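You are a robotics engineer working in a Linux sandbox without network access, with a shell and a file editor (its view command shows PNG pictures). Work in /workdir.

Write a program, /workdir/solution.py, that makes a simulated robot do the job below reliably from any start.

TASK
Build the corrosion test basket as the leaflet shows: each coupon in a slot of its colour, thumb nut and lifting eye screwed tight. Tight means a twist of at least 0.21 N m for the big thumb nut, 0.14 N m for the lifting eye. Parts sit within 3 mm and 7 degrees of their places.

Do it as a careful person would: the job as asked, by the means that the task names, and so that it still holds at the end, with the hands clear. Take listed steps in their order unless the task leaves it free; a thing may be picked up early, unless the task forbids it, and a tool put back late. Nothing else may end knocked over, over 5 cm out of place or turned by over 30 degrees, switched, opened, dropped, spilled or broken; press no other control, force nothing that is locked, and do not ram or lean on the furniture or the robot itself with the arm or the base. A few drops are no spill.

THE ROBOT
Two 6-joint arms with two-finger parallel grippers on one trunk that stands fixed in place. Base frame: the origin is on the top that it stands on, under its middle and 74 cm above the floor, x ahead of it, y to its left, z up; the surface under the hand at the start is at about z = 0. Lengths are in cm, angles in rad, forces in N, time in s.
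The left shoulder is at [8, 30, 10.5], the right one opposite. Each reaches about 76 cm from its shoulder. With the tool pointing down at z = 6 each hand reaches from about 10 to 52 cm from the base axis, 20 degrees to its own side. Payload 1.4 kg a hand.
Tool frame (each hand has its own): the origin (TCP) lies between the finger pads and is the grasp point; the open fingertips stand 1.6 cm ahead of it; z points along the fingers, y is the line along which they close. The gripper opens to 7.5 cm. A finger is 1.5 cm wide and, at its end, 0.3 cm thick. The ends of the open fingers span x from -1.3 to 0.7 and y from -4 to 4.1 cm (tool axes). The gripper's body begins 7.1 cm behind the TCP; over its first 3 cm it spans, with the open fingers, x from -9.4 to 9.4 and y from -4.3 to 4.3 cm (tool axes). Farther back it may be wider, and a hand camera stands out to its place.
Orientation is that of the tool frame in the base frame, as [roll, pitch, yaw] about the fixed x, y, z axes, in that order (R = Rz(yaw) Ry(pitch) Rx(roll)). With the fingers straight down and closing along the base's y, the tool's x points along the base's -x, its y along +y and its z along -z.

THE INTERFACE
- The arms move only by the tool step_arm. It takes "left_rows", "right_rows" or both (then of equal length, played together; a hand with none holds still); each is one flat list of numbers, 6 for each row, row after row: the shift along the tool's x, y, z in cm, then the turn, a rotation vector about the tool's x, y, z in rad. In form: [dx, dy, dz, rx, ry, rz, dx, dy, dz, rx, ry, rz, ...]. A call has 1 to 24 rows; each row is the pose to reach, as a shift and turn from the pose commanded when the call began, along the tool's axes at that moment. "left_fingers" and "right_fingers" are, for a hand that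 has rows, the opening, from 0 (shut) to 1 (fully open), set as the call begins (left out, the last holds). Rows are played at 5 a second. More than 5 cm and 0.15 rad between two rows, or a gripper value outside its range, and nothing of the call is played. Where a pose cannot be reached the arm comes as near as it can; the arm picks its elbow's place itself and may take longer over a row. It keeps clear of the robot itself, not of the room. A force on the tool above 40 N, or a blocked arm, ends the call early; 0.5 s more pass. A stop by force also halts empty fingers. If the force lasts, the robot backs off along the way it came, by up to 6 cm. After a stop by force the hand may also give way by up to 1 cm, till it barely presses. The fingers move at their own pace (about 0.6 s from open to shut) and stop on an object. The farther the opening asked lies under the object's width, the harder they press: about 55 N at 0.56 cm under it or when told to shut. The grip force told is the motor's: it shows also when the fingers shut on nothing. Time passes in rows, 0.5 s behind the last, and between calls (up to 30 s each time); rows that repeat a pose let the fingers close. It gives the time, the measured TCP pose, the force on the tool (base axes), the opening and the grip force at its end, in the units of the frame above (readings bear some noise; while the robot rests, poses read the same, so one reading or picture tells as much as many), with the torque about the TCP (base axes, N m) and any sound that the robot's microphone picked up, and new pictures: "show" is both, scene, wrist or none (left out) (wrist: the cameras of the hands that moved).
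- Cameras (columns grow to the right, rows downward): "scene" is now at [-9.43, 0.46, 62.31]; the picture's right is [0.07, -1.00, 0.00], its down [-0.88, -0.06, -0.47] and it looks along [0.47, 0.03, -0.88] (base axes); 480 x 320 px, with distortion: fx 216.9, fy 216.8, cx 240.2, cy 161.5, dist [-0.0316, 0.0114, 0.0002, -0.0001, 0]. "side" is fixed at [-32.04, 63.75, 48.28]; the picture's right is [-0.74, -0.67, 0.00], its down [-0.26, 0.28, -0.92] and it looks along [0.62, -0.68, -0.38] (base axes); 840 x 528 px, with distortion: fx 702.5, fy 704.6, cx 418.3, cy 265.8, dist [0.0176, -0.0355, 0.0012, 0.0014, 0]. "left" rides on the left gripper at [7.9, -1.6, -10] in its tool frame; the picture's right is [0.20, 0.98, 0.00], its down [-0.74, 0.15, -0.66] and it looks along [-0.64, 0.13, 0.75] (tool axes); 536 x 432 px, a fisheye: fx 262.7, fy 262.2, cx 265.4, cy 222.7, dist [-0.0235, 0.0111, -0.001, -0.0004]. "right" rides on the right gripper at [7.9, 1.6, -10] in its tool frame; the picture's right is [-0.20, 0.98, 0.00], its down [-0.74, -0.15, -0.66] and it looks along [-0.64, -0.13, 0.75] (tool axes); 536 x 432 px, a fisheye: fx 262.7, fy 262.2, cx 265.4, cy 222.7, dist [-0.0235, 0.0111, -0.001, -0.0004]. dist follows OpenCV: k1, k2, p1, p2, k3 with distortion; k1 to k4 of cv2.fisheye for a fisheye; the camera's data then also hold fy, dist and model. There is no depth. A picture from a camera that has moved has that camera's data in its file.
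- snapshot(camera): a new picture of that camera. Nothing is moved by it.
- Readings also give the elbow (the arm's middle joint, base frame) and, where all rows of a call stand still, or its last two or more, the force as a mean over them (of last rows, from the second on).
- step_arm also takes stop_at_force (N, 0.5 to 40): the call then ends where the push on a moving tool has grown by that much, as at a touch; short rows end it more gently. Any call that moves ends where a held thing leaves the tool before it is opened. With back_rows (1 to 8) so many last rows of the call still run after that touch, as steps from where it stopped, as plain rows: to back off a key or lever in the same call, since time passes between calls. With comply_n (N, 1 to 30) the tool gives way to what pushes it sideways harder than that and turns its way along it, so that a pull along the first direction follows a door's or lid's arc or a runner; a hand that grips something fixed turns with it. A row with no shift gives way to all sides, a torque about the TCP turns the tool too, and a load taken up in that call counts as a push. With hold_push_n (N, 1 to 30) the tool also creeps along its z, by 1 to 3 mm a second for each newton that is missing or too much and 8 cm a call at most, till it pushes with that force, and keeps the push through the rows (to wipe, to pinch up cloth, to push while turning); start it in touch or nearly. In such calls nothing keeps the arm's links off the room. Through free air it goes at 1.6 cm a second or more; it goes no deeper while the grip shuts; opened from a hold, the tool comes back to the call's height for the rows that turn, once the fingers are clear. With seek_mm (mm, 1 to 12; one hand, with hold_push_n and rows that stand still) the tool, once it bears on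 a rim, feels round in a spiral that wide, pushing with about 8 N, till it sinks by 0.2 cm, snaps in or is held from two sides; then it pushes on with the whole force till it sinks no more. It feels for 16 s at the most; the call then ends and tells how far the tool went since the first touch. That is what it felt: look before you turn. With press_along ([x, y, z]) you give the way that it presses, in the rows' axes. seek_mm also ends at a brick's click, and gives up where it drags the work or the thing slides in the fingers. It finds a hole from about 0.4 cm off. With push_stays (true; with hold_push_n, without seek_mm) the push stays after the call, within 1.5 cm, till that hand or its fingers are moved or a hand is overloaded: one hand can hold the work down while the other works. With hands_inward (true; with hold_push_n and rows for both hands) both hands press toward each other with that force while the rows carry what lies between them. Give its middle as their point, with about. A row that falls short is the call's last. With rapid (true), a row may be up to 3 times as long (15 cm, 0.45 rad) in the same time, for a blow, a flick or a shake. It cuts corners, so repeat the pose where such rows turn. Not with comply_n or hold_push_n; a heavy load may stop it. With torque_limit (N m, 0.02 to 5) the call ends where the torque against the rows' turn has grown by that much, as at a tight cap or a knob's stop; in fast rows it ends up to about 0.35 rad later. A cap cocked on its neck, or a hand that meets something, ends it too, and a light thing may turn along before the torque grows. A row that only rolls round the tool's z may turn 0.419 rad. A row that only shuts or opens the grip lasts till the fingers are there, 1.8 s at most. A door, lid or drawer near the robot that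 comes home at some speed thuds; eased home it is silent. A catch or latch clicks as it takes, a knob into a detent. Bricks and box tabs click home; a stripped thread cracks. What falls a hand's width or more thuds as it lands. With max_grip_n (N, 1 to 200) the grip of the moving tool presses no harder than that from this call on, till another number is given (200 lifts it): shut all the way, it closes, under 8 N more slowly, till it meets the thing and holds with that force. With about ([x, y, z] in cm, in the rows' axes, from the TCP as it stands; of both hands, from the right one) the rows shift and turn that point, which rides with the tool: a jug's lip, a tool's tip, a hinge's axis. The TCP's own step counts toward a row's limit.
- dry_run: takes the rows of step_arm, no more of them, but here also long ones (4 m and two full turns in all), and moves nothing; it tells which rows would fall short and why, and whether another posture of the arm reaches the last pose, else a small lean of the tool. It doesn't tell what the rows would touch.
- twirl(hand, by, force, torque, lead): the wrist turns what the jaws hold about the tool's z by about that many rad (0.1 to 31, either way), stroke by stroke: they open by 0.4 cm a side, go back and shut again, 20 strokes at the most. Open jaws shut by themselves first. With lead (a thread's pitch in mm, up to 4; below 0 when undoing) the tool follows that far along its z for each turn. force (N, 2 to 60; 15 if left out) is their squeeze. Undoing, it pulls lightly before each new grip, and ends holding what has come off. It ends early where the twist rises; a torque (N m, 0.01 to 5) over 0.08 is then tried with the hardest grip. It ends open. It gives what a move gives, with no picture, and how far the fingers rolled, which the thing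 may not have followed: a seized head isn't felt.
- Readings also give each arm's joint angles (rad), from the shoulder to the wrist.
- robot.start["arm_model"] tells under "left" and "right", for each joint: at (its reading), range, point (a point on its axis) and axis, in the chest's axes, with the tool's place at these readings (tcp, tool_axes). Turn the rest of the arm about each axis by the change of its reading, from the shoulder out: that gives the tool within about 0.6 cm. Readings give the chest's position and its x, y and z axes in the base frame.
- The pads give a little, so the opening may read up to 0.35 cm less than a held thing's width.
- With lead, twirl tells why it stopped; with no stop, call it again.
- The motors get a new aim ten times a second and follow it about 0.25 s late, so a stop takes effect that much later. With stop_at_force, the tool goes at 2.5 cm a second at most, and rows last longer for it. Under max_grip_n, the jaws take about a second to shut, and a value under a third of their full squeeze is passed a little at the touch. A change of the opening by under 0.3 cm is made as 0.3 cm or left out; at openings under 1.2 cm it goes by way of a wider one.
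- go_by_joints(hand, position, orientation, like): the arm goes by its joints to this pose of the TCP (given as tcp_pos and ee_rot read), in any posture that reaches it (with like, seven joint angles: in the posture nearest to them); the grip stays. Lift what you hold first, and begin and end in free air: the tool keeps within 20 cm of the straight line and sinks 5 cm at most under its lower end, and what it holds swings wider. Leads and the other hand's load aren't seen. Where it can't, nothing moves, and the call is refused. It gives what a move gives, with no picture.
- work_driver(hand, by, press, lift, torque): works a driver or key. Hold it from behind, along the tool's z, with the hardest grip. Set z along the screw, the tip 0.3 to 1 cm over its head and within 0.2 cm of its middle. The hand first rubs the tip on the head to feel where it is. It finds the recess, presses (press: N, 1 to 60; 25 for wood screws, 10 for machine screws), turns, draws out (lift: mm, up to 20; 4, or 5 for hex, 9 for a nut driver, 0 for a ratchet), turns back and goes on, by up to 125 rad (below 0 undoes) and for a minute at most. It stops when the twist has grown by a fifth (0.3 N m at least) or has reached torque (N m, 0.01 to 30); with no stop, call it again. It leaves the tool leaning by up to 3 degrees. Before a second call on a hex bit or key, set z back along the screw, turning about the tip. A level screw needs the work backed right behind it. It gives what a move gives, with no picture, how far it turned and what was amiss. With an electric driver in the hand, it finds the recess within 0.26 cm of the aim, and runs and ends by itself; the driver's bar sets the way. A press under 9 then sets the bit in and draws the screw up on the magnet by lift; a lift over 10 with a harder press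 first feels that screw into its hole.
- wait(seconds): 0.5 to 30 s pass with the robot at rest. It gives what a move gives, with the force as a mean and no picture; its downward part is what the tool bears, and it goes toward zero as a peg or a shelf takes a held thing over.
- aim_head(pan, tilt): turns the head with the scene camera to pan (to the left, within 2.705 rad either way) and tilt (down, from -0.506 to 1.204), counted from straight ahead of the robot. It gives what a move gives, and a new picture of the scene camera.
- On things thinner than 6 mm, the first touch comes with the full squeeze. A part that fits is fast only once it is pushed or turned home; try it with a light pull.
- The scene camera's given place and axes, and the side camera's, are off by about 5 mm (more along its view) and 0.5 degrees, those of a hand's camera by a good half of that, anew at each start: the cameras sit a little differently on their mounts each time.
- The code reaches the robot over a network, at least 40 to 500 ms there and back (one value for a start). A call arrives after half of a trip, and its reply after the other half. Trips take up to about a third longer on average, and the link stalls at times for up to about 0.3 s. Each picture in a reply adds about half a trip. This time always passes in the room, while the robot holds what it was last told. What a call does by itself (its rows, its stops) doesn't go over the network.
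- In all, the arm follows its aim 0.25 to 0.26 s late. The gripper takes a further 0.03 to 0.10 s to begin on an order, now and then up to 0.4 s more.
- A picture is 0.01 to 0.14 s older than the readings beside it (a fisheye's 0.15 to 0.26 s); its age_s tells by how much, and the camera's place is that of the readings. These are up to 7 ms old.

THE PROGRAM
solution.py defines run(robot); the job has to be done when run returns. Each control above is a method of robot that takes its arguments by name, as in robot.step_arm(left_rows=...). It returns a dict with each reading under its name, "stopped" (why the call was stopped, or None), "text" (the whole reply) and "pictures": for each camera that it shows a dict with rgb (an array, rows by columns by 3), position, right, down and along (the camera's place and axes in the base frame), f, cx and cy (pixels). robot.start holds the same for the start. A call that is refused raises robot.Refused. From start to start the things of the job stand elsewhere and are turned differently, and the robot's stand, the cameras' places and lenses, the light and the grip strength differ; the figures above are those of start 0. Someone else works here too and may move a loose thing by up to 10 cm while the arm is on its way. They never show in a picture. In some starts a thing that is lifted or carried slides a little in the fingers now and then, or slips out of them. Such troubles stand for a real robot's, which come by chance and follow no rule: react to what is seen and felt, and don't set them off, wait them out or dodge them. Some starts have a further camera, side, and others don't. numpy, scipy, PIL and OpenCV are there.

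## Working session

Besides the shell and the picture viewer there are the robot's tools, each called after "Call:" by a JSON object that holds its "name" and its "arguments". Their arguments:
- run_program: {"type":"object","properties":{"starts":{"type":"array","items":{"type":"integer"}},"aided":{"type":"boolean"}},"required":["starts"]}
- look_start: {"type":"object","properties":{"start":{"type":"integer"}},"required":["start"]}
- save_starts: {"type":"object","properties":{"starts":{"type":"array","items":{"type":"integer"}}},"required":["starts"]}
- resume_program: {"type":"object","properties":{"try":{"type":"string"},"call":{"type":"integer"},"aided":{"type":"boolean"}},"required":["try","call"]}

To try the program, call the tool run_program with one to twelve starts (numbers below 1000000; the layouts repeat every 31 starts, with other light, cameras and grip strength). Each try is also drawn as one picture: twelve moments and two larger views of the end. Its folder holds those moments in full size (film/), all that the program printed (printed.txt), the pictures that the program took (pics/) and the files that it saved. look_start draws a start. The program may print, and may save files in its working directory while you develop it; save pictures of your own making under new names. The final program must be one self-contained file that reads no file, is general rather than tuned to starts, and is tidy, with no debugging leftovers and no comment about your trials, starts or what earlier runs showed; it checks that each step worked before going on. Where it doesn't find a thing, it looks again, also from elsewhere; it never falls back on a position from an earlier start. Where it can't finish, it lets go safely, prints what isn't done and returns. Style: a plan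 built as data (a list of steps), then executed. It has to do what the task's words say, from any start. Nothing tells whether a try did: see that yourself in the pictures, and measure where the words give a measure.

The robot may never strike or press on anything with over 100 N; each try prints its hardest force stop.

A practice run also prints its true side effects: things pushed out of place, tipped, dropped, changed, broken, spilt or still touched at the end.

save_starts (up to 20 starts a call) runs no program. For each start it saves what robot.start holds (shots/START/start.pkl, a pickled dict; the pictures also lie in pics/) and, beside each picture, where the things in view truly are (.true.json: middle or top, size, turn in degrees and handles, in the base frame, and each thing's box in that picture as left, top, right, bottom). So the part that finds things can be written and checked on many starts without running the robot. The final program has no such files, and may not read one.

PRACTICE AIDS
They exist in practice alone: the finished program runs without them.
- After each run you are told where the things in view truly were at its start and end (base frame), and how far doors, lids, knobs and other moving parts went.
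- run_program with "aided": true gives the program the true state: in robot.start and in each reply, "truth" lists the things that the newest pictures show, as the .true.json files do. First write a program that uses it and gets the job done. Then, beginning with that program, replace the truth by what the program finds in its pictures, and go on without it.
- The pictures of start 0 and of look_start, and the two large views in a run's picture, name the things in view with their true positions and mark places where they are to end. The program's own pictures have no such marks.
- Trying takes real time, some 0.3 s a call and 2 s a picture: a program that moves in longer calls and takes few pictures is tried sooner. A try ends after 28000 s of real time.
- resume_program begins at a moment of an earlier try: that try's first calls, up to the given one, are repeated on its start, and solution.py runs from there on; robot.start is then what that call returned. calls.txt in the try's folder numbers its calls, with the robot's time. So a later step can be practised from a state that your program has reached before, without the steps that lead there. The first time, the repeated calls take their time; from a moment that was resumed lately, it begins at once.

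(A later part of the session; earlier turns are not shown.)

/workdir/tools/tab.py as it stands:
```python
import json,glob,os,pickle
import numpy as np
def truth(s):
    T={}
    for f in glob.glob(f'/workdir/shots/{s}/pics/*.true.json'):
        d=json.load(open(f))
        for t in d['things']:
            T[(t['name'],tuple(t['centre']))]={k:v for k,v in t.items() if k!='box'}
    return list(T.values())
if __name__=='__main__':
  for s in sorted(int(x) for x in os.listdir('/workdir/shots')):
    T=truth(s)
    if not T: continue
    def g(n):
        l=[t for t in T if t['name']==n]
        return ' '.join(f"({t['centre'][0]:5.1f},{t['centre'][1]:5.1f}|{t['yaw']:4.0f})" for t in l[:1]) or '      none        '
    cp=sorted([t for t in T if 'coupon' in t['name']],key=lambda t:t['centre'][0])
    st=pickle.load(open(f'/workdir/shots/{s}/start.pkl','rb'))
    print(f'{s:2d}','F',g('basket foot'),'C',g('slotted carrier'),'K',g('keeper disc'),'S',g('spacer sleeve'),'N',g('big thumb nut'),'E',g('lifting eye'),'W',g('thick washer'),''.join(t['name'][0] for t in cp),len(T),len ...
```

```bash
cd /workdir && cat dev/harness.py dev/x.py tools/build.sh tools/fits.py tools/mont.py; grep -n "def sight" -A60 solution.py | head -150
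```

```text
# ======== development harness (not part of the final program) ========
import os, pickle, time, traceback, sys
from PIL import Image
np.set_printoptions(precision=2, suppress=True, linewidth=170)
class Dev:
    calls = 0; t = 0; truth = {}; n = 0; logf = None; reply = None
def log(*a):
    if Dev.logf is None: Dev.logf = open('log.txt', 'w')
    print(f'[{Dev.calls:4d} {Dev.t:6.1f}]', *a, file=Dev.logf, flush=True)
def tw(T): return twist(T) * [1, 1, 1, 57.3, 57.3, 57.3]
class Wrapped:
    def __init__(s, robot): s.r = robot; s.start = robot.start; s.Refused = robot.Refused; s.note(robot.start)
    def note(s, r):
        Dev.t = r.get('time_s', Dev.t); Dev.reply = r
        for t in r.get('truth') or []: Dev.truth.setdefault(t['name'], []); 
        if r.get('truth'):
            for n in {t['name'] for t in r['truth']}: Dev.truth[n] = [t for t in r['truth'] if t['name'] == n]
    def __getattr__(s, name):
        def call(**kw):
            r = getattr(s.r, name)(**kw); Dev.calls += 1; s.note(r)
            extra = [l for l in r['text'].split('\n') if not any(l.startswith(p) for p in ('time_s', 'left_', 'right_', 'chest', 'head', 'left joints', 'right joints', 'pictures', 'truth'))]
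            if r.get('stopped') or (extra and name != 'snapshot'): log('  !', name, r.get('stopped'), '|', ' / '.join(extra)[:500])
            return r
        return call
_fit = fit
def fit(view, model, guess, spread, screens=(), *a, **k):
    f = _fit(view, model, guess, spread, screens, *a, **k)
    who = sys._getframe(1); label = who.f_code.co_name + '_' + str(who.f_locals.get('name') or getattr(who.f_locals.get('thing'), 'name', '')).replace(' ', '')
    Dev.n += 1
    log(f'  fit{Dev.n} {label} share {f.share:.2f} n {f.count} moved', tw(inv(guess) @ f.pose))
    try:
        e = placed(inv(view.pose) @ f.pose, visible_edges(view, model, f.pose, screens))
        uv, _, off, h = find_edges(view, e, 1.5)
        lo = np.maximum(uv.min(0) - 20, 0).astype(int); hi = np.minimum(uv.max(0) + 20, view.rgb.shape[1::-1]).astype(int)
        sc = min(8, 520 / max(hi - lo))
        im = cv2.resize(view.rgb[lo[1]:hi[1], lo[0]:hi[0]].astype(np.uint8), None, fx=sc, fy=sc, interpolation=cv2.INTER_CUBIC)
        for p, ok in zip(uv, (h > 5) & (abs(off) < .6)):
            q = (p - lo + .5) * sc - .5
            cv2.circle(im, (int(q[0] * 16), int(q[1] * 16)), 18, (0, 255, 0) if ok else (255, 0, 255), -1, cv2.LINE_AA, 4)
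        cv2.putText(im, f'{Dev.n} {label}', (3, 14), 0, .5, (255, 255, 0), 1)
        os.makedirs('fits', exist_ok=True); Image.fromarray(im).save(f'fits/{Dev.n:03d}.jpg', quality=88)
    except Exception as ex: log('  no overlay', ex)
    return f
class _P(pickle.Pickler):
    def persistent_id(s, o): return 'robot' if isinstance(o, Wrapped) else None
def save_state(obj, tag=''):
    os.makedirs('states', exist_ok=True)
    state = obj
    with open(f'states/{Dev.calls}.pkl', 'wb') as f:
        class P(_P):
            def reducer_override(s, o):
                if isinstance(o, type) or type(o).__name__ == 'function':
                    if globals().get(o.__name__) is o and o.__name__ != '_lookup' and o.__module__ == __name__: return (getattr, (_NS, o.__name__))
                return NotImplemented
            def persistent_id(s, o): return 'robot' if isinstance(o, Wrapped) else 'ns' if o is _NS else None
        P(f).dump((obj, Dev.calls))
    log('STATE', Dev.calls, tag)
class _NSC:
    def __getattr__(s, n): return globals()[n]
_NS = _NSC()
def load_state(path, robot):
    class U(pickle.Unpickler):
        def persistent_load(s, pid): return robot if pid == 'robot' else _NS
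    obj, Dev.calls = U(open(path, 'rb')).load()
    return obj
TRUE_NAMES = {'foot': 'basket foot', 'carrier': 'slotted carrier', 'keeper': 'keeper disc', 'sleeve': 'spacer sleeve', 'nut': 'big thumb nut', 'eye': 'lifting eye', 'washer': 'thick washer'}
def true_pose(name):
    if name == 'rack':
        w = Dev.truth['thick washer'][0]; yaw = (w['yaw'] + 90) * DEG
        return at(*w['centre'][:2], 0, yaw) @ at(10.5, 3.1)
    t = Dev.truth[TRUE_NAMES[name]][0]
    return at(*t['centre'][:2], t['foot_top_z'][0], t['yaw'] * DEG)
def truth_line(*names):
    return '; '.join(f"{n} {t['centre']} yaw {t['yaw']} tilt {t['tilt']}" for n in names for t in Dev.truth.get(TRUE_NAMES.get(n, n), []))

# ---- experiment helpers
def heading(arm, xy):
    d = np.asarray(xy)[:2] - SHOULDERS[arm.side][:2]
    return np.arctan2(d[1], d[0])
def setup(robot):
    robot = Wrapped(robot); b = Bench(robot)
    for n in ('foot', 'carrier', 'keeper', 'rack', 'sleeve', 'nut'):
        try: b.add(n, true_pose(n))
        except KeyError: log('no truth for', n)
    for side, arm in b.arms.items():
        v = View(robot.start['pictures'][side]); v.pose = arm.camera()
        log('mount', side, b.calibrate_mount(arm, v), b.calibration.state[b.calibration.slots[side]][9:])
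    return robot, b
def hover(b, arm, name, z, dyaw=0, lean=0.25, back=0.0):
    p = b.things[name].pose[:3, 3]; yaw = heading(arm, p) + dyaw
    T = tool(np.r_[p[:2], z] - polar(back, yaw), yaw, lean)
    b.go(arm, T)
def sight(b, arm, name, **k):
    v = arm.look(); T = b.sight(arm, v, name, **k)
    log('sight', name, None if T is None else tw(T), 'est', tw(b.things[name].pose), 'true', tw(true_pose(name)), 'offs', b.calibration.state[b.calibration.slots[arm.side]][:9] / DEG)
    return v, T
def small(b, arm, v, name, span=2.0):
    t = b.things[name]; scr = b.screens(arm, [t])
    g, sc = search(v, t.edges, [t.pose], span, 0.12, scr)
    f = fit(v, t.edges, g, [1, 1, 0.15, 0.01, 0.01, 0.01], scr)
    log('small', name, round(sc, 2), tw(f.pose), 'true', tw(true_pose(name)))
    t.local = f.pose
def inhand(b, arm, v, name):
    t = b.things[name]; scr = b.screens(arm, [t])
    f = fit(v, t.edges, t.pose, [.3, .3, 0.15, 0.02, 0.02, 0.01], scr, (6, 4, 3, 2, 1.5))
    t.local = inv(arm.pose) @ f.pose
    log('inhand', name, tw(pose(rotvec=(0, PI, 0)) @ t.local), 'est', tw(t.pose), truth_line(name))
def st(arm, tag=''):
    log(tag, 'pose', arm.pose[:3, 3], 'tilt', round(180 - tilt_of(arm.pose) / DEG, 1), 'F', arm.force, 'M', arm.torque, 'gap', arm.gap, 'aim-read', (arm.aim - arm.read) * 1000)
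#!/bin/bash
# build.sh [dev files...]
cd /workdir; cat src/*.py > solution.py
if [ $# -gt 0 ]; then cat dev/harness.py "$@" >> solution.py; fi
python3 -c "import ast;ast.parse(open('/workdir/solution.py').read())"
import sys,glob
from PIL import Image
run=sorted(glob.glob(f'/workdir/runs/*{sys.argv[1]}*'))[-1]; ids=[]
for a in sys.argv[2:]:
    ids+=list(range(int(a.split('-')[0]),int(a.split('-')[-1])+1))
import os
ims=[Image.open(f'{run}/fits/{i:03d}.jpg') for i in ids if os.path.exists(f'{run}/fits/{i:03d}.jpg')]
S=400 if len(ims)>6 else 520; cols=4 if len(ims)>6 else 3
for i in ims: i.thumbnail((S,S))
rows=[ims[k:k+cols] for k in range(0,len(ims),cols)]
W=Image.new('RGB',(max(sum(i.width for i in r) for r in rows),sum(max(i.height for i in r) for r in rows))); y=0
for r in rows:
    x=0
    for i in r: W.paste(i,(x,y)); x+=i.width
    y+=max(i.height for i in r)
W.save('/workdir/scratch/a.png')
import sys
from PIL import Image
# usage: mont.py out cols scale x0,y0,x1,y1|- files...
out,cols,sc,box=sys.argv[1],int(sys.argv[2]),float(sys.argv[3]),sys.argv[4]
ims=[Image.open(f).convert('RGB') for f in sys.argv[5:]]
if box!='-': ims=[i.crop(tuple(map(int,box.split(',')))) for i in ims]
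ims=[i.resize((int(i.width*sc),int(i.height*sc)),Image.BICUBIC) for i in ims]
w=max(i.width for i in ims);h=max(i.height for i in ims)
W=Image.new('RGB',(w*cols,h*((len(ims)+cols-1)//cols)))
for k,i in enumerate(ims): W.paste(i,(w*(k%cols),h*(k//cols)))
W.save(out)
826:    def sight(self, arm, view, name, span=0.0, yaws=(0.0,)):
827-        """Fits a landmark in the view and lets the calibration learn from it.
828-
829-        Returns its pose as this posture of the arm sees it, which is the one to aim at, or None."""
830-        thing, calibration = self.things[name], self.calibration
831-        family = self.family(thing)
832-        shown = family if name == "rack" else [t for t in family if t.kind in ("foot", "carrier", "keeper")]
833-        model, screens = self.joint_model(thing, shown), self.screens(arm, family)
834-        predict = lambda state: inv(arm.camera(state)) @ calibration.landmark(name, state)
835-        slots = np.r_[calibration.slots[arm.side], calibration.slots[name]]
836-        J = calibration.jacobian(predict, slots)
837-        spread = np.sqrt(np.diag(J @ calibration.covariance @ J.T + 4 * calibration.PLAY))
838-        guess = calibration.landmark(name)
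839-        heights = (0.0,) if spread[2] < 0.3 else (-1.5 * spread[2], 0.0, 1.5 * spread[2])
840-        guesses = [guess @ at(0, 0, z, yaw) for z in heights for yaw in yaws]
841-        span = max(span, 2.5 * spread[:2].max())
842-        guess, _ = search(view, model, guesses, span, max(0.12, span / 18), screens)
843-        reaches = (3, 2, 1.5, 1.5) if spread[3:].max() < 0.012 and len(yaws) == 1 else (8, 6, 5, 4, 3, 2, 1.5, 1.5)
844-        found = fit(view, model, guess, np.maximum(spread, [0.5, 0.5, 0, 0, 0, 0.05]), screens, reaches)
845-        if found.share < 0.6 or found.count < 30:
846-            return None
847-        seen = inv(view.pose) @ found.pose
848-        if not calibration.update(predict, slots, seen, found.information, calibration.PLAY):
849-            calibration.put(name, found.pose)
850-            if not calibration.update(predict, slots, seen, found.information, calibration.PLAY):
851-                return None
852-        for landmark in Calibration.LANDMARKS:
853-            if landmark in self.things and self.things[landmark].bearer is None:
854-                self.things[landmark].local = calibration.landmark(landmark)
855-        view.pose = arm.camera()
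856-        return view.pose @ seen
857-
858-    # ------------------------------------------------------------ keeping clear
859-
860-    def obstacles(self, arm, but=()):
861-        moving = self.load_of(arm) + list(but)
862-        blocks = [row for thing in self.things.values() if thing not in moving for row in thing.blocks()]
863-        for other in self.arms.values():
864-            if other is not arm:
865-                for x, y, z in apply(other.pose, [(0, 0, -2), (-4.4, 0, -9), (-4.4, 0, -20), (7, 0, -11)]):
866-                    blocks.append((*cylinder(6, z - 5, z + 6, x, y), 0))
867-        return np.array(self.furniture + blocks)
868-
869-    def balls(self, arm, gap=None):
870-        """The hand and what it holds as balls in the tool's axes."""
871-        balls = [hand_balls(arm.side, arm.gap if gap is None else gap)]
872-        for thing in self.load_of(arm):
873-            own = thing.balls()
874-            balls.append(np.c_[apply(inv(arm.pose) @ thing.pose, own[:, :3]), own[:, 3]])
875-        return np.concatenate(balls)
876-
877-    @staticmethod
878-    def clearances(poses, balls, blocks):
879-        poses = np.asarray(poses)
880-        points = np.einsum("nij,kj->nki", poses[:, :3, :3], balls[:, :3]) + poses[:, None, :3, 3]
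881-        return (distances(points, blocks).min(2) - balls[:, 3]).min(1)
882-
883-    def route(self, arm, goal, gap=None, margin=2.0):
884-        """Joint angles to pass on the way to the tool pose goal: straight there, or by way of places higher up."""
885-        balls, blocks = self.balls(arm, gap), self.obstacles(arm)
886-        first, last = arm.joints, arm.solve(goal)
--
1034:def sight(b, arm, name, **k):
1035-    v = arm.look(); T = b.sight(arm, v, name, **k)
1036-    log('sight', name, None if T is None else tw(T), 'est', tw(b.things[name].pose), 'true', tw(true_pose(name)), 'offs', b.calibration.state[b.calibration.slots[arm.side]][:9] / DEG)
1037-    return v, T
1038-def small(b, arm, v, name, span=2.0):
1039-    t = b.things[name]; scr = b.screens(arm, [t])
1040-    g, sc = search(v, t.edges, [t.pose], span, 0.12, scr)
1041-    f = fit(v, t.edges, g, [1, 1, 0.15, 0.01, 0.01, 0.01], scr)
1042-    log('small', name, round(sc, 2), tw(f.pose), 'true', tw(true_pose(name)))
1043-    t.local = f.pose
1044-def inhand(b, arm, v, name):
1045-    t = b.things[name]; scr = b.screens(arm, [t])
1046-    f = fit(v, t.edges, t.pose, [.3, .3, 0.15, 0.02, 0.02, 0.01], scr, (6, 4, 3, 2, 1.5))
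1047-    t.local = inv(arm.pose) @ f.pose
1048-    log('inhand', name, tw(pose(rotvec=(0, PI, 0)) @ t.local), 'est', tw(t.pose), truth_line(name))
1049-def st(arm, tag=''):
1050-    log(tag, 'pose', arm.pose[:3, 3], 'tilt', round(180 - tilt_of(arm.pose) / DEG, 1), 'F', arm.force, 'M', arm.torque, 'gap', arm.gap, 'aim-read', (arm.aim - arm.read) * 1000)
1051-def run(robot):
1052-    robot = Wrapped(robot); b = Bench(robot); out = {'start': robot.start['pictures']}
1053-    for side, s in (('left', 1), ('right', -1)):
1054-        arm = b.arms[side]
1055-        up = np.array([0, 0.0, 1.35, 1.3, 0, 0])
1056-        arm.play(np.r_[np.linspace(arm.read, up, 6)[1:], np.linspace(up, up + [1.3 * s, 0, 0, 0, 0, 0], 13)[1:]])
1057-    r = robot.aim_head(pan=0.0, tilt=1.0); out['parked'] = r['pictures']; out['truth'] = Dev.truth
1058-    pickle.dump(out, open('survey.pkl', 'wb'))
```

```bash
cd /workdir && cp solution.py scratch/old_solution_014.py && sed -n 775,826p solution.py; python3 tools/tab.py; ls runs; cat dev/e7.py
```

```text
        if name in Calibration.LANDMARKS:
            self.calibration.put(name, T)
        if name == "rack" and "washer" not in self.things:
            self.things.update({part: Thing(part, kind, seat, thing) for part, (kind, seat) in RACK_SEATS.items()})

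    def borne_by(self, bearer):
        return [thing for thing in self.things.values() if thing.bearer is bearer]

    def family(self, thing):
        return [thing] + [member for child in self.borne_by(thing) for member in self.family(child)]

    def load_of(self, arm):
        return [member for held in self.borne_by(arm) for member in self.family(held)]

    # ------------------------------------------------------------ seeing

    def screens(self, arm, but=()):
        """The solids that may hide something from the arm's camera."""
        solids = [solid_at(arm.pose, solid) for solid in hand_solids(arm.gap)]
        return solids + [solid for thing in self.things.values() if thing not in but for solid in thing.solids(thing.pose)]

    def joint_model(self, root, shown):
        """The edges of the shown members of root's family, in root's axes; any member may hide another."""
        back = inv(root.pose)
        members = [(member, back @ member.pose) for member in self.family(root)]

        def model(eye):
            edges = []
            for member, T in members:
                if member in shown:
                    own = placed(T, member.edges(apply(inv(T), eye)))
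                    others = [solid for other, S in members if other is not member for solid in other.solids(S)]
                    lifted = own[:, :3] + 0.12 * UP
                    edges.append(own[~hidden(eye, lifted, others, 0.08)])
            return np.concatenate(edges)
        return model

    def calibrate_mount(self, arm, view):
        """Finds the camera's place on the hand from the outline of the open fingers."""
        edges, screens = finger_edges(arm.gap), []
        camera = lambda state: arm.mount @ self.calibration.mount_error(arm.side, state)
        guess = view.pose @ inv(camera(None))
        found = fit(view, lambda eye: edges, guess, [0.3, 0.3, 0.3, 0.004, 0.004, 0.004], screens, (9, 7, 5, 3, 2, 1.5, 1.5))
        if found.share < 0.7:
            return False
        noise = np.diag(np.square([0.02, 0.01, 0.03, 0.003, 0.003, 0.003]))
        self.calibration.update(lambda state: inv(camera(state)), self.calibration.slots[arm.side][9:],
                                inv(view.pose) @ found.pose, found.information, noise)
        view.pose = arm.camera()
        return True

    def sight(self, arm, view, name, span=0.0, yaws=(0.0,)):
 0 F ( 16.5,  8.7|  83) C ( 27.5, 26.7|  87) K ( 41.9, 24.7|-100) S ( 23.6,-25.2| 103) N ( 39.6,-28.3| 125) E ( 28.5,  1.8|-168) W ( 23.2,-19.5| -89) cbscbs 16 4
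 1 F ( 21.1, 18.2| -76) C ( 41.5, 16.2| -55) K ( 47.9, 35.9| 127) S ( 37.0,-21.5|-148) N ( 38.9,-29.8|-137) E (  9.9, -0.6| 122) W ( 23.8, -9.9|-101) cbscbs 16 4
 2 F ( 43.4,  4.0|  70) C ( 25.3, 33.2|  -2) K ( 38.5, 33.0|-179) S ( 33.1, 12.0|-122) N ( 17.0, 17.6|-173) E ( 26.4, 19.0| -17) W ( 20.7,-16.0| -85) cbscbs 16 4
 3 F ( 25.1, -2.0|  87) C ( 20.8, 18.8|-108) K ( 40.1, 25.0|  38) S ( 48.1,  4.7| -55) N ( 44.6, -5.8| -91) E ( 35.5,-34.6| -84) W ( 20.3,-23.1| -86) cbscbs 16 4
 4 F ( 22.8, -2.5| 101) C ( 10.5, 14.7|-101) K ( 35.5, 18.8|-167) S ( 49.0,-31.1|-115) N ( 17.2,-24.9| -39) E ( 43.1, -6.8| 171) W ( 25.7,-24.7| -93) cbscbs 16 4
 5 F ( 22.0,  9.7| 177) C ( 23.8, 29.4| 120) K ( 43.3, 32.2| -77) S ( 16.9, -7.2|-116) N ( 36.3, 11.4|  60) E ( 18.8,-12.8|  -1) W ( 27.7,-14.4| -90) cbscbs 16 4
 6 F ( 11.6, 11.1|-179) C ( 22.5, 27.3| -85) K ( 39.5, 24.0|  73) S ( 21.5,  0.3|  26) N ( 44.6, 12.0|-178) E ( 44.7,-24.2|  -5) W ( 24.0,-12.5| -93) cbscbs 16 4
 7 F ( 25.0,  2.0| 177) C ( 18.4, 19.9| 110) K ( 39.5, 11.8|   5) S ( 18.9,-10.4| 125) N ( 36.6,  0.9|  57) E ( 29.4, 13.2|-167) W ( 24.6,-16.7| -89) cbscbs 16 4
 8 F ( 25.6, 16.1| -91) C ( 25.1, 32.1|  70) K ( 41.4,  5.4|  77) S ( 27.6,  0.3| -85) N ( 39.1, 28.3| 166) E ( 16.5,  5.4| -70) W ( 13.3,-13.0|-114) cbscbs 16 4
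 9 F ( 33.9,  2.0|  85) C ( 14.5, 13.7|-170) K ( 34.6, 20.6| -94) S ( 44.1,-25.9| -62) N ( 28.6,-29.1|  87) E (  1.4, -9.4|-137) W ( 18.7,-18.7| -90) cbscbs 16 4
10 F ( 28.6, 21.0| -97) C ( 24.8, 38.2| 125) K ( 43.7, 25.1|  -6) S ( 15.1, 15.3|-111) N ( 15.0, 11.7|-177) E ( 50.9,-13.3|  15) W ( 19.1, -2.2|-108) cbscbs 16 4
11 F ( 36.6,  0.0| 110) C ( 18.5,  9.8|  75) K ( 40.7, 25.2|-149) S ( 14.2,-10.5|  99) N ( 21.1, -7.9|   2) E ( 13.5,-21.5|  97) W ( 26.1,-20.0| -93) cbscbs 16 4
12 F ( 22.6, -7.3|-151) C ( 13.2, 12.5|  73) K ( 37.4,  9.8|-154) S ( 32.0,-38.3|  25) N ( 34.6, -4.1|  -4) E (  9.8,-13.7| -70) W ( 24.3,-33.7| -90) cbscbs 16 4
14 F ( 31.0,  3.2| 107) C ( 12.2, 13.8| 121) K ( 36.4, 20.0| -93) S ( 20.0, -0.7| 115) N (  8.8, -2.4|   0) E ( 46.5,-25.9|-171) W ( 24.8,-16.7| -89) cbscbs 16 4
15 F ( 20.0,  8.5|  93) C ( 21.9, 30.3|-107) K ( 37.7, 18.9| -87) S ( 17.9,-11.8| -92) N (  8.3, -2.5|-176) E ( 12.4, 18.5|-100) W ( 24.8,-11.9| -80) cbscbs 16 4
16 F ( 19.4,-10.4|-172) C ( 12.9, 10.4|-171) K ( 36.1,  3.7|-106) S ( 53.7,-33.0|  73) N ( 16.0,-30.1| -97) E ( 37.0,-13.8| -56) W ( 26.0,-35.9| -84) cbscbs 16 4
17 F ( 15.2,  7.3|-159) C ( 37.9, 14.4|  -5) K ( 41.5, 37.5| 171) S ( 20.3, -7.9|  43) N (  6.1,-12.0|-110) E ( 37.4, -0.5|-111) W ( 25.9,-14.7|-107) cbscbs 16 4
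18 F ( 14.4,  4.9|-147) C ( 22.4, 29.1| 115) K ( 38.0, 28.8| 168) S ( 14.1, -6.9| -74) N ( 27.0,  3.5|  55) E ( 36.1, -1.4|-128) W ( 21.0,-17.4| -85) cbscbs 16 4
19 F ( 39.8, 26.1|  13) C ( 13.0, 11.6|-163) K ( 41.4,  4.1|-170) S ( 32.7,-20.3|  22) N ( 26.1, 10.9| -75) E ( 19.0, -1.0|-143) W ( 26.1,-14.0| -89) cbscbs 16 4
20 F ( 36.7, 15.1|  73) C ( 18.2, 31.2|  89) K ( 48.9, 33.5| 131) S ( 28.1,-22.6|-156) N ( 31.5,  3.1| 129) E ( 22.6,  1.7|  57) W ( 16.9,-13.6| -87) cbscbs 16 4
21 F ( 25.5,  1.8| -77) C ( 17.9, 17.8|  82) K ( 39.9, 21.0|   1) S ( 17.6, -8.7| -90) N ( 45.8, -1.0|  35) E ( 38.0, -5.5| -30) W ( 18.6,-21.8|-118) cbscbs 16 4
22 F ( 13.1, 11.7|  86) C ( 35.2, 18.5| -91) K ( 17.7, 33.2|   2) S ( 47.4,-19.1|  16) N ( 28.7,  8.0|  79) E ( 49.2,-23.9|  93) W ( 22.0,-13.0| -90) cbscbs 16 4
23 F ( 21.8, 14.6| -36) C ( 20.0, 32.6|-176) K ( 40.7, 24.1|-165) S ( 34.6, 10.5| -26) N ( 17.7,-20.1|  66) E ( 45.8,-24.9| -81) W ( 21.8, -7.0|-107) cbscbs 16 4
24 F ( 17.5, 10.8| -80) C ( 24.8, 30.1| 121) K ( 40.4, 20.5| -89) S ( 54.4,-14.0| 140) N ( 28.5,  5.6| 169) E ( 44.8, 36.5|  68) W ( 16.9,-17.2| -64) cbscbs 16 4
25 F ( 17.1, 11.0|  84) C ( 21.7, 29.2| 111) K ( 38.8, 30.3|  10) S ( 18.3,-14.5| 155) N ( 30.1, 15.7| -17) E ( 34.8,  5.9| -62) W ( 25.4, -8.2| -96) cbscbs 16 4
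26 F ( 22.5, 20.1| -96) C ( 27.7, 41.0|  17) K ( 39.0, 25.3|-110) S ( 45.1,  9.2| -73) N ( 53.0, -6.1|-137) E ( 22.8,-11.3|  74) W ( 24.3, -3.7| -90) cbscbs 16 4
27 F ( 23.0, 14.0| 170) C ( 22.0, 30.1|-155) K ( 41.4, 31.0| -35) S ( 38.7, 12.2|   2) N ( 39.8,  6.9|  80) E ( 39.8, 18.2|  38) W ( 12.9, -9.8|-101) cbscbs 16 4
28 F ( 27.8,  6.6|-163) C ( 23.6, 29.8| 104) K ( 43.4, 22.7| 172) S ( 47.6,  4.5| -77) N ( 28.3, 18.1| 104) E ( 11.3,  0.2|  44) W ( 24.9,-17.1| -86) cbscbs 16 4
29 F ( 36.6, 10.3|-120) C ( 14.9, 13.4|-128) K ( 34.9, 28.2| 132) S ( 49.2,  3.6| 158) N ( 54.1,-15.4| -30) E (  6.5, -6.7|-168) W ( 24.8,-19.6| -74) cbscbs 16 4
30 F ( 37.6,  9.8| 114) C ( 16.7, 10.8|-127) K ( 39.5, 37.3| 180) S ( 53.2,-12.8|  25) N ( 35.6,-22.1|-179) E ( 41.0, -1.4| -77) W ( 24.3,-13.7| -90) cbscbs 16 4
31 F ( 16.5,  8.7|  83) C ( 27.5, 26.7|  87) K ( 41.9, 24.7|-100) S ( 23.6,-25.2| 103) N ( 39.6,-28.3| 125) E ( 28.5,  1.8|-168) W ( 23.2,-19.5| -89) cbscbs 16 4
32 F ( 21.1, 18.2| -76) C ( 41.5, 16.2| -55) K ( 47.9, 35.9| 127) S ( 37.0,-21.5|-148) N ( 38.9,-29.8|-137) E (  9.9, -0.6| 122) W ( 23.8, -9.9|-101) cbscbs 16 4
33 F ( 43.4,  4.0|  70) C ( 25.3, 33.2|  -2) K ( 38.5, 33.0|-179) S ( 33.1, 12.0|-122) N ( 17.0, 17.6|-173) E ( 26.4, 19.0| -17) W ( 20.7,-16.0| -85) cbscbs 16 4
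34 F ( 25.1, -2.0|  87) C ( 20.8, 18.8|-108) K ( 40.1, 25.0|  38) S ( 48.1,  4.7| -55) N ( 44.6, -5.8| -91) E ( 35.5,-34.6| -84) W ( 20.3,-23.1| -86) cbscbs 16 4
44 F ( 22.7, -3.2|  96) C ( 19.7, 16.9|  48) K ( 43.3, 26.8|  59) S ( 37.7,-13.1| 169) N ( 15.2,-18.0| -34) E ( 38.0,  4.2|-133) W ( 23.6,-24.4|-101) cbscbs 16 4
002_start1
004_start3
005_start3
006_start3
007_start11
007_start30
008_start7
009_start7
010_start7
011_start25
012_start25
013_start25
014_start40
014_start41
014_start47
014_start55
014_start57
014_start60
def about(p, a, dz=0): return at(p[0], p[1], dz, a) @ at(-p[0], -p[1])
def sweep(L, G, p, a0, a1, dz, step=0.13, **k):
    n = int(abs(a1 - a0) / step) + 1
    path = [L.solve(about(p, a0 + (a1 - a0) * (i + 1) / n, dz * (i + 1) / n) @ G) for i in range(n)]
    return L.follow(path, **k)
def run(robot):
    robot = Wrapped(robot); b = load_state('/workdir/runs/011_start25/states/35.pkl', robot); L = b.arms['left']
    try:
        T = L.pose
        L.straight(moved(T, [0, 0, -2.0]), pace=0.3); st(L, 'down')
        G = L.pose; p = b.things['nut'].pose[:3, 3]; a = 1.5
        L.fingers(4.2, 25, 3)
        sweep(L, G, p, 0, a, 0); st(L, 'back')
        for k in range(10):
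            L.fingers(0, 20, 4); 
            r = sweep(L, G, p, a, -a, -0.06, torque_limit=0.3); st(L, 'fwd'); G = moved(G, [0, 0, -0.06])
            if k % 3 == 0 or r: v = L.look(); log(truth_line('nut', 'foot'))
            if r: break
            L.fingers(4.2, 25, 2)
            sweep(L, G, p, -a, a, 0)
        L.fingers(4.5, 25, 3)
        nut = b.things['nut']; nut.local, nut.bearer = at(0, 0, 12), b.things['foot']
        L.straight(about(p, 0) @ G); L.straight(moved(G, [0, 0, -3.2]));
        st(L, 'at rod'); L.settle(L.pose); save_state(b, 'at rod')
        r = robot.wait(seconds=2); log([l for l in r['text'].split('\n') if 'left_mean' in l])
        L.fingers(0, 60, 6); st(L, 'rod gripped'); G = L.pose
        L.straight(moved(G, [0, 0, 2.5]), pace=0.5); st(L, 'lifted'); v = L.look(); log(truth_line('nut', 'foot'))
        r = robot.wait(seconds=2); log([l for l in r['text'].split('\n') if 'left_mean' in l])
        L.settle(moved(G, [0, 0, 2.5])); st(L, 'lifted settled')
        r = robot.wait(seconds=2); log([l for l in r['text'].split('\n') if 'left_mean' in l])
        L.straight(about(p, 0.8) @ moved(G, [3, -3, 2.5]), pace=0.8); st(L, 'moved'); v = L.look(); log(truth_line('nut', 'foot'))
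    except Exception: log(traceback.format_exc())
```

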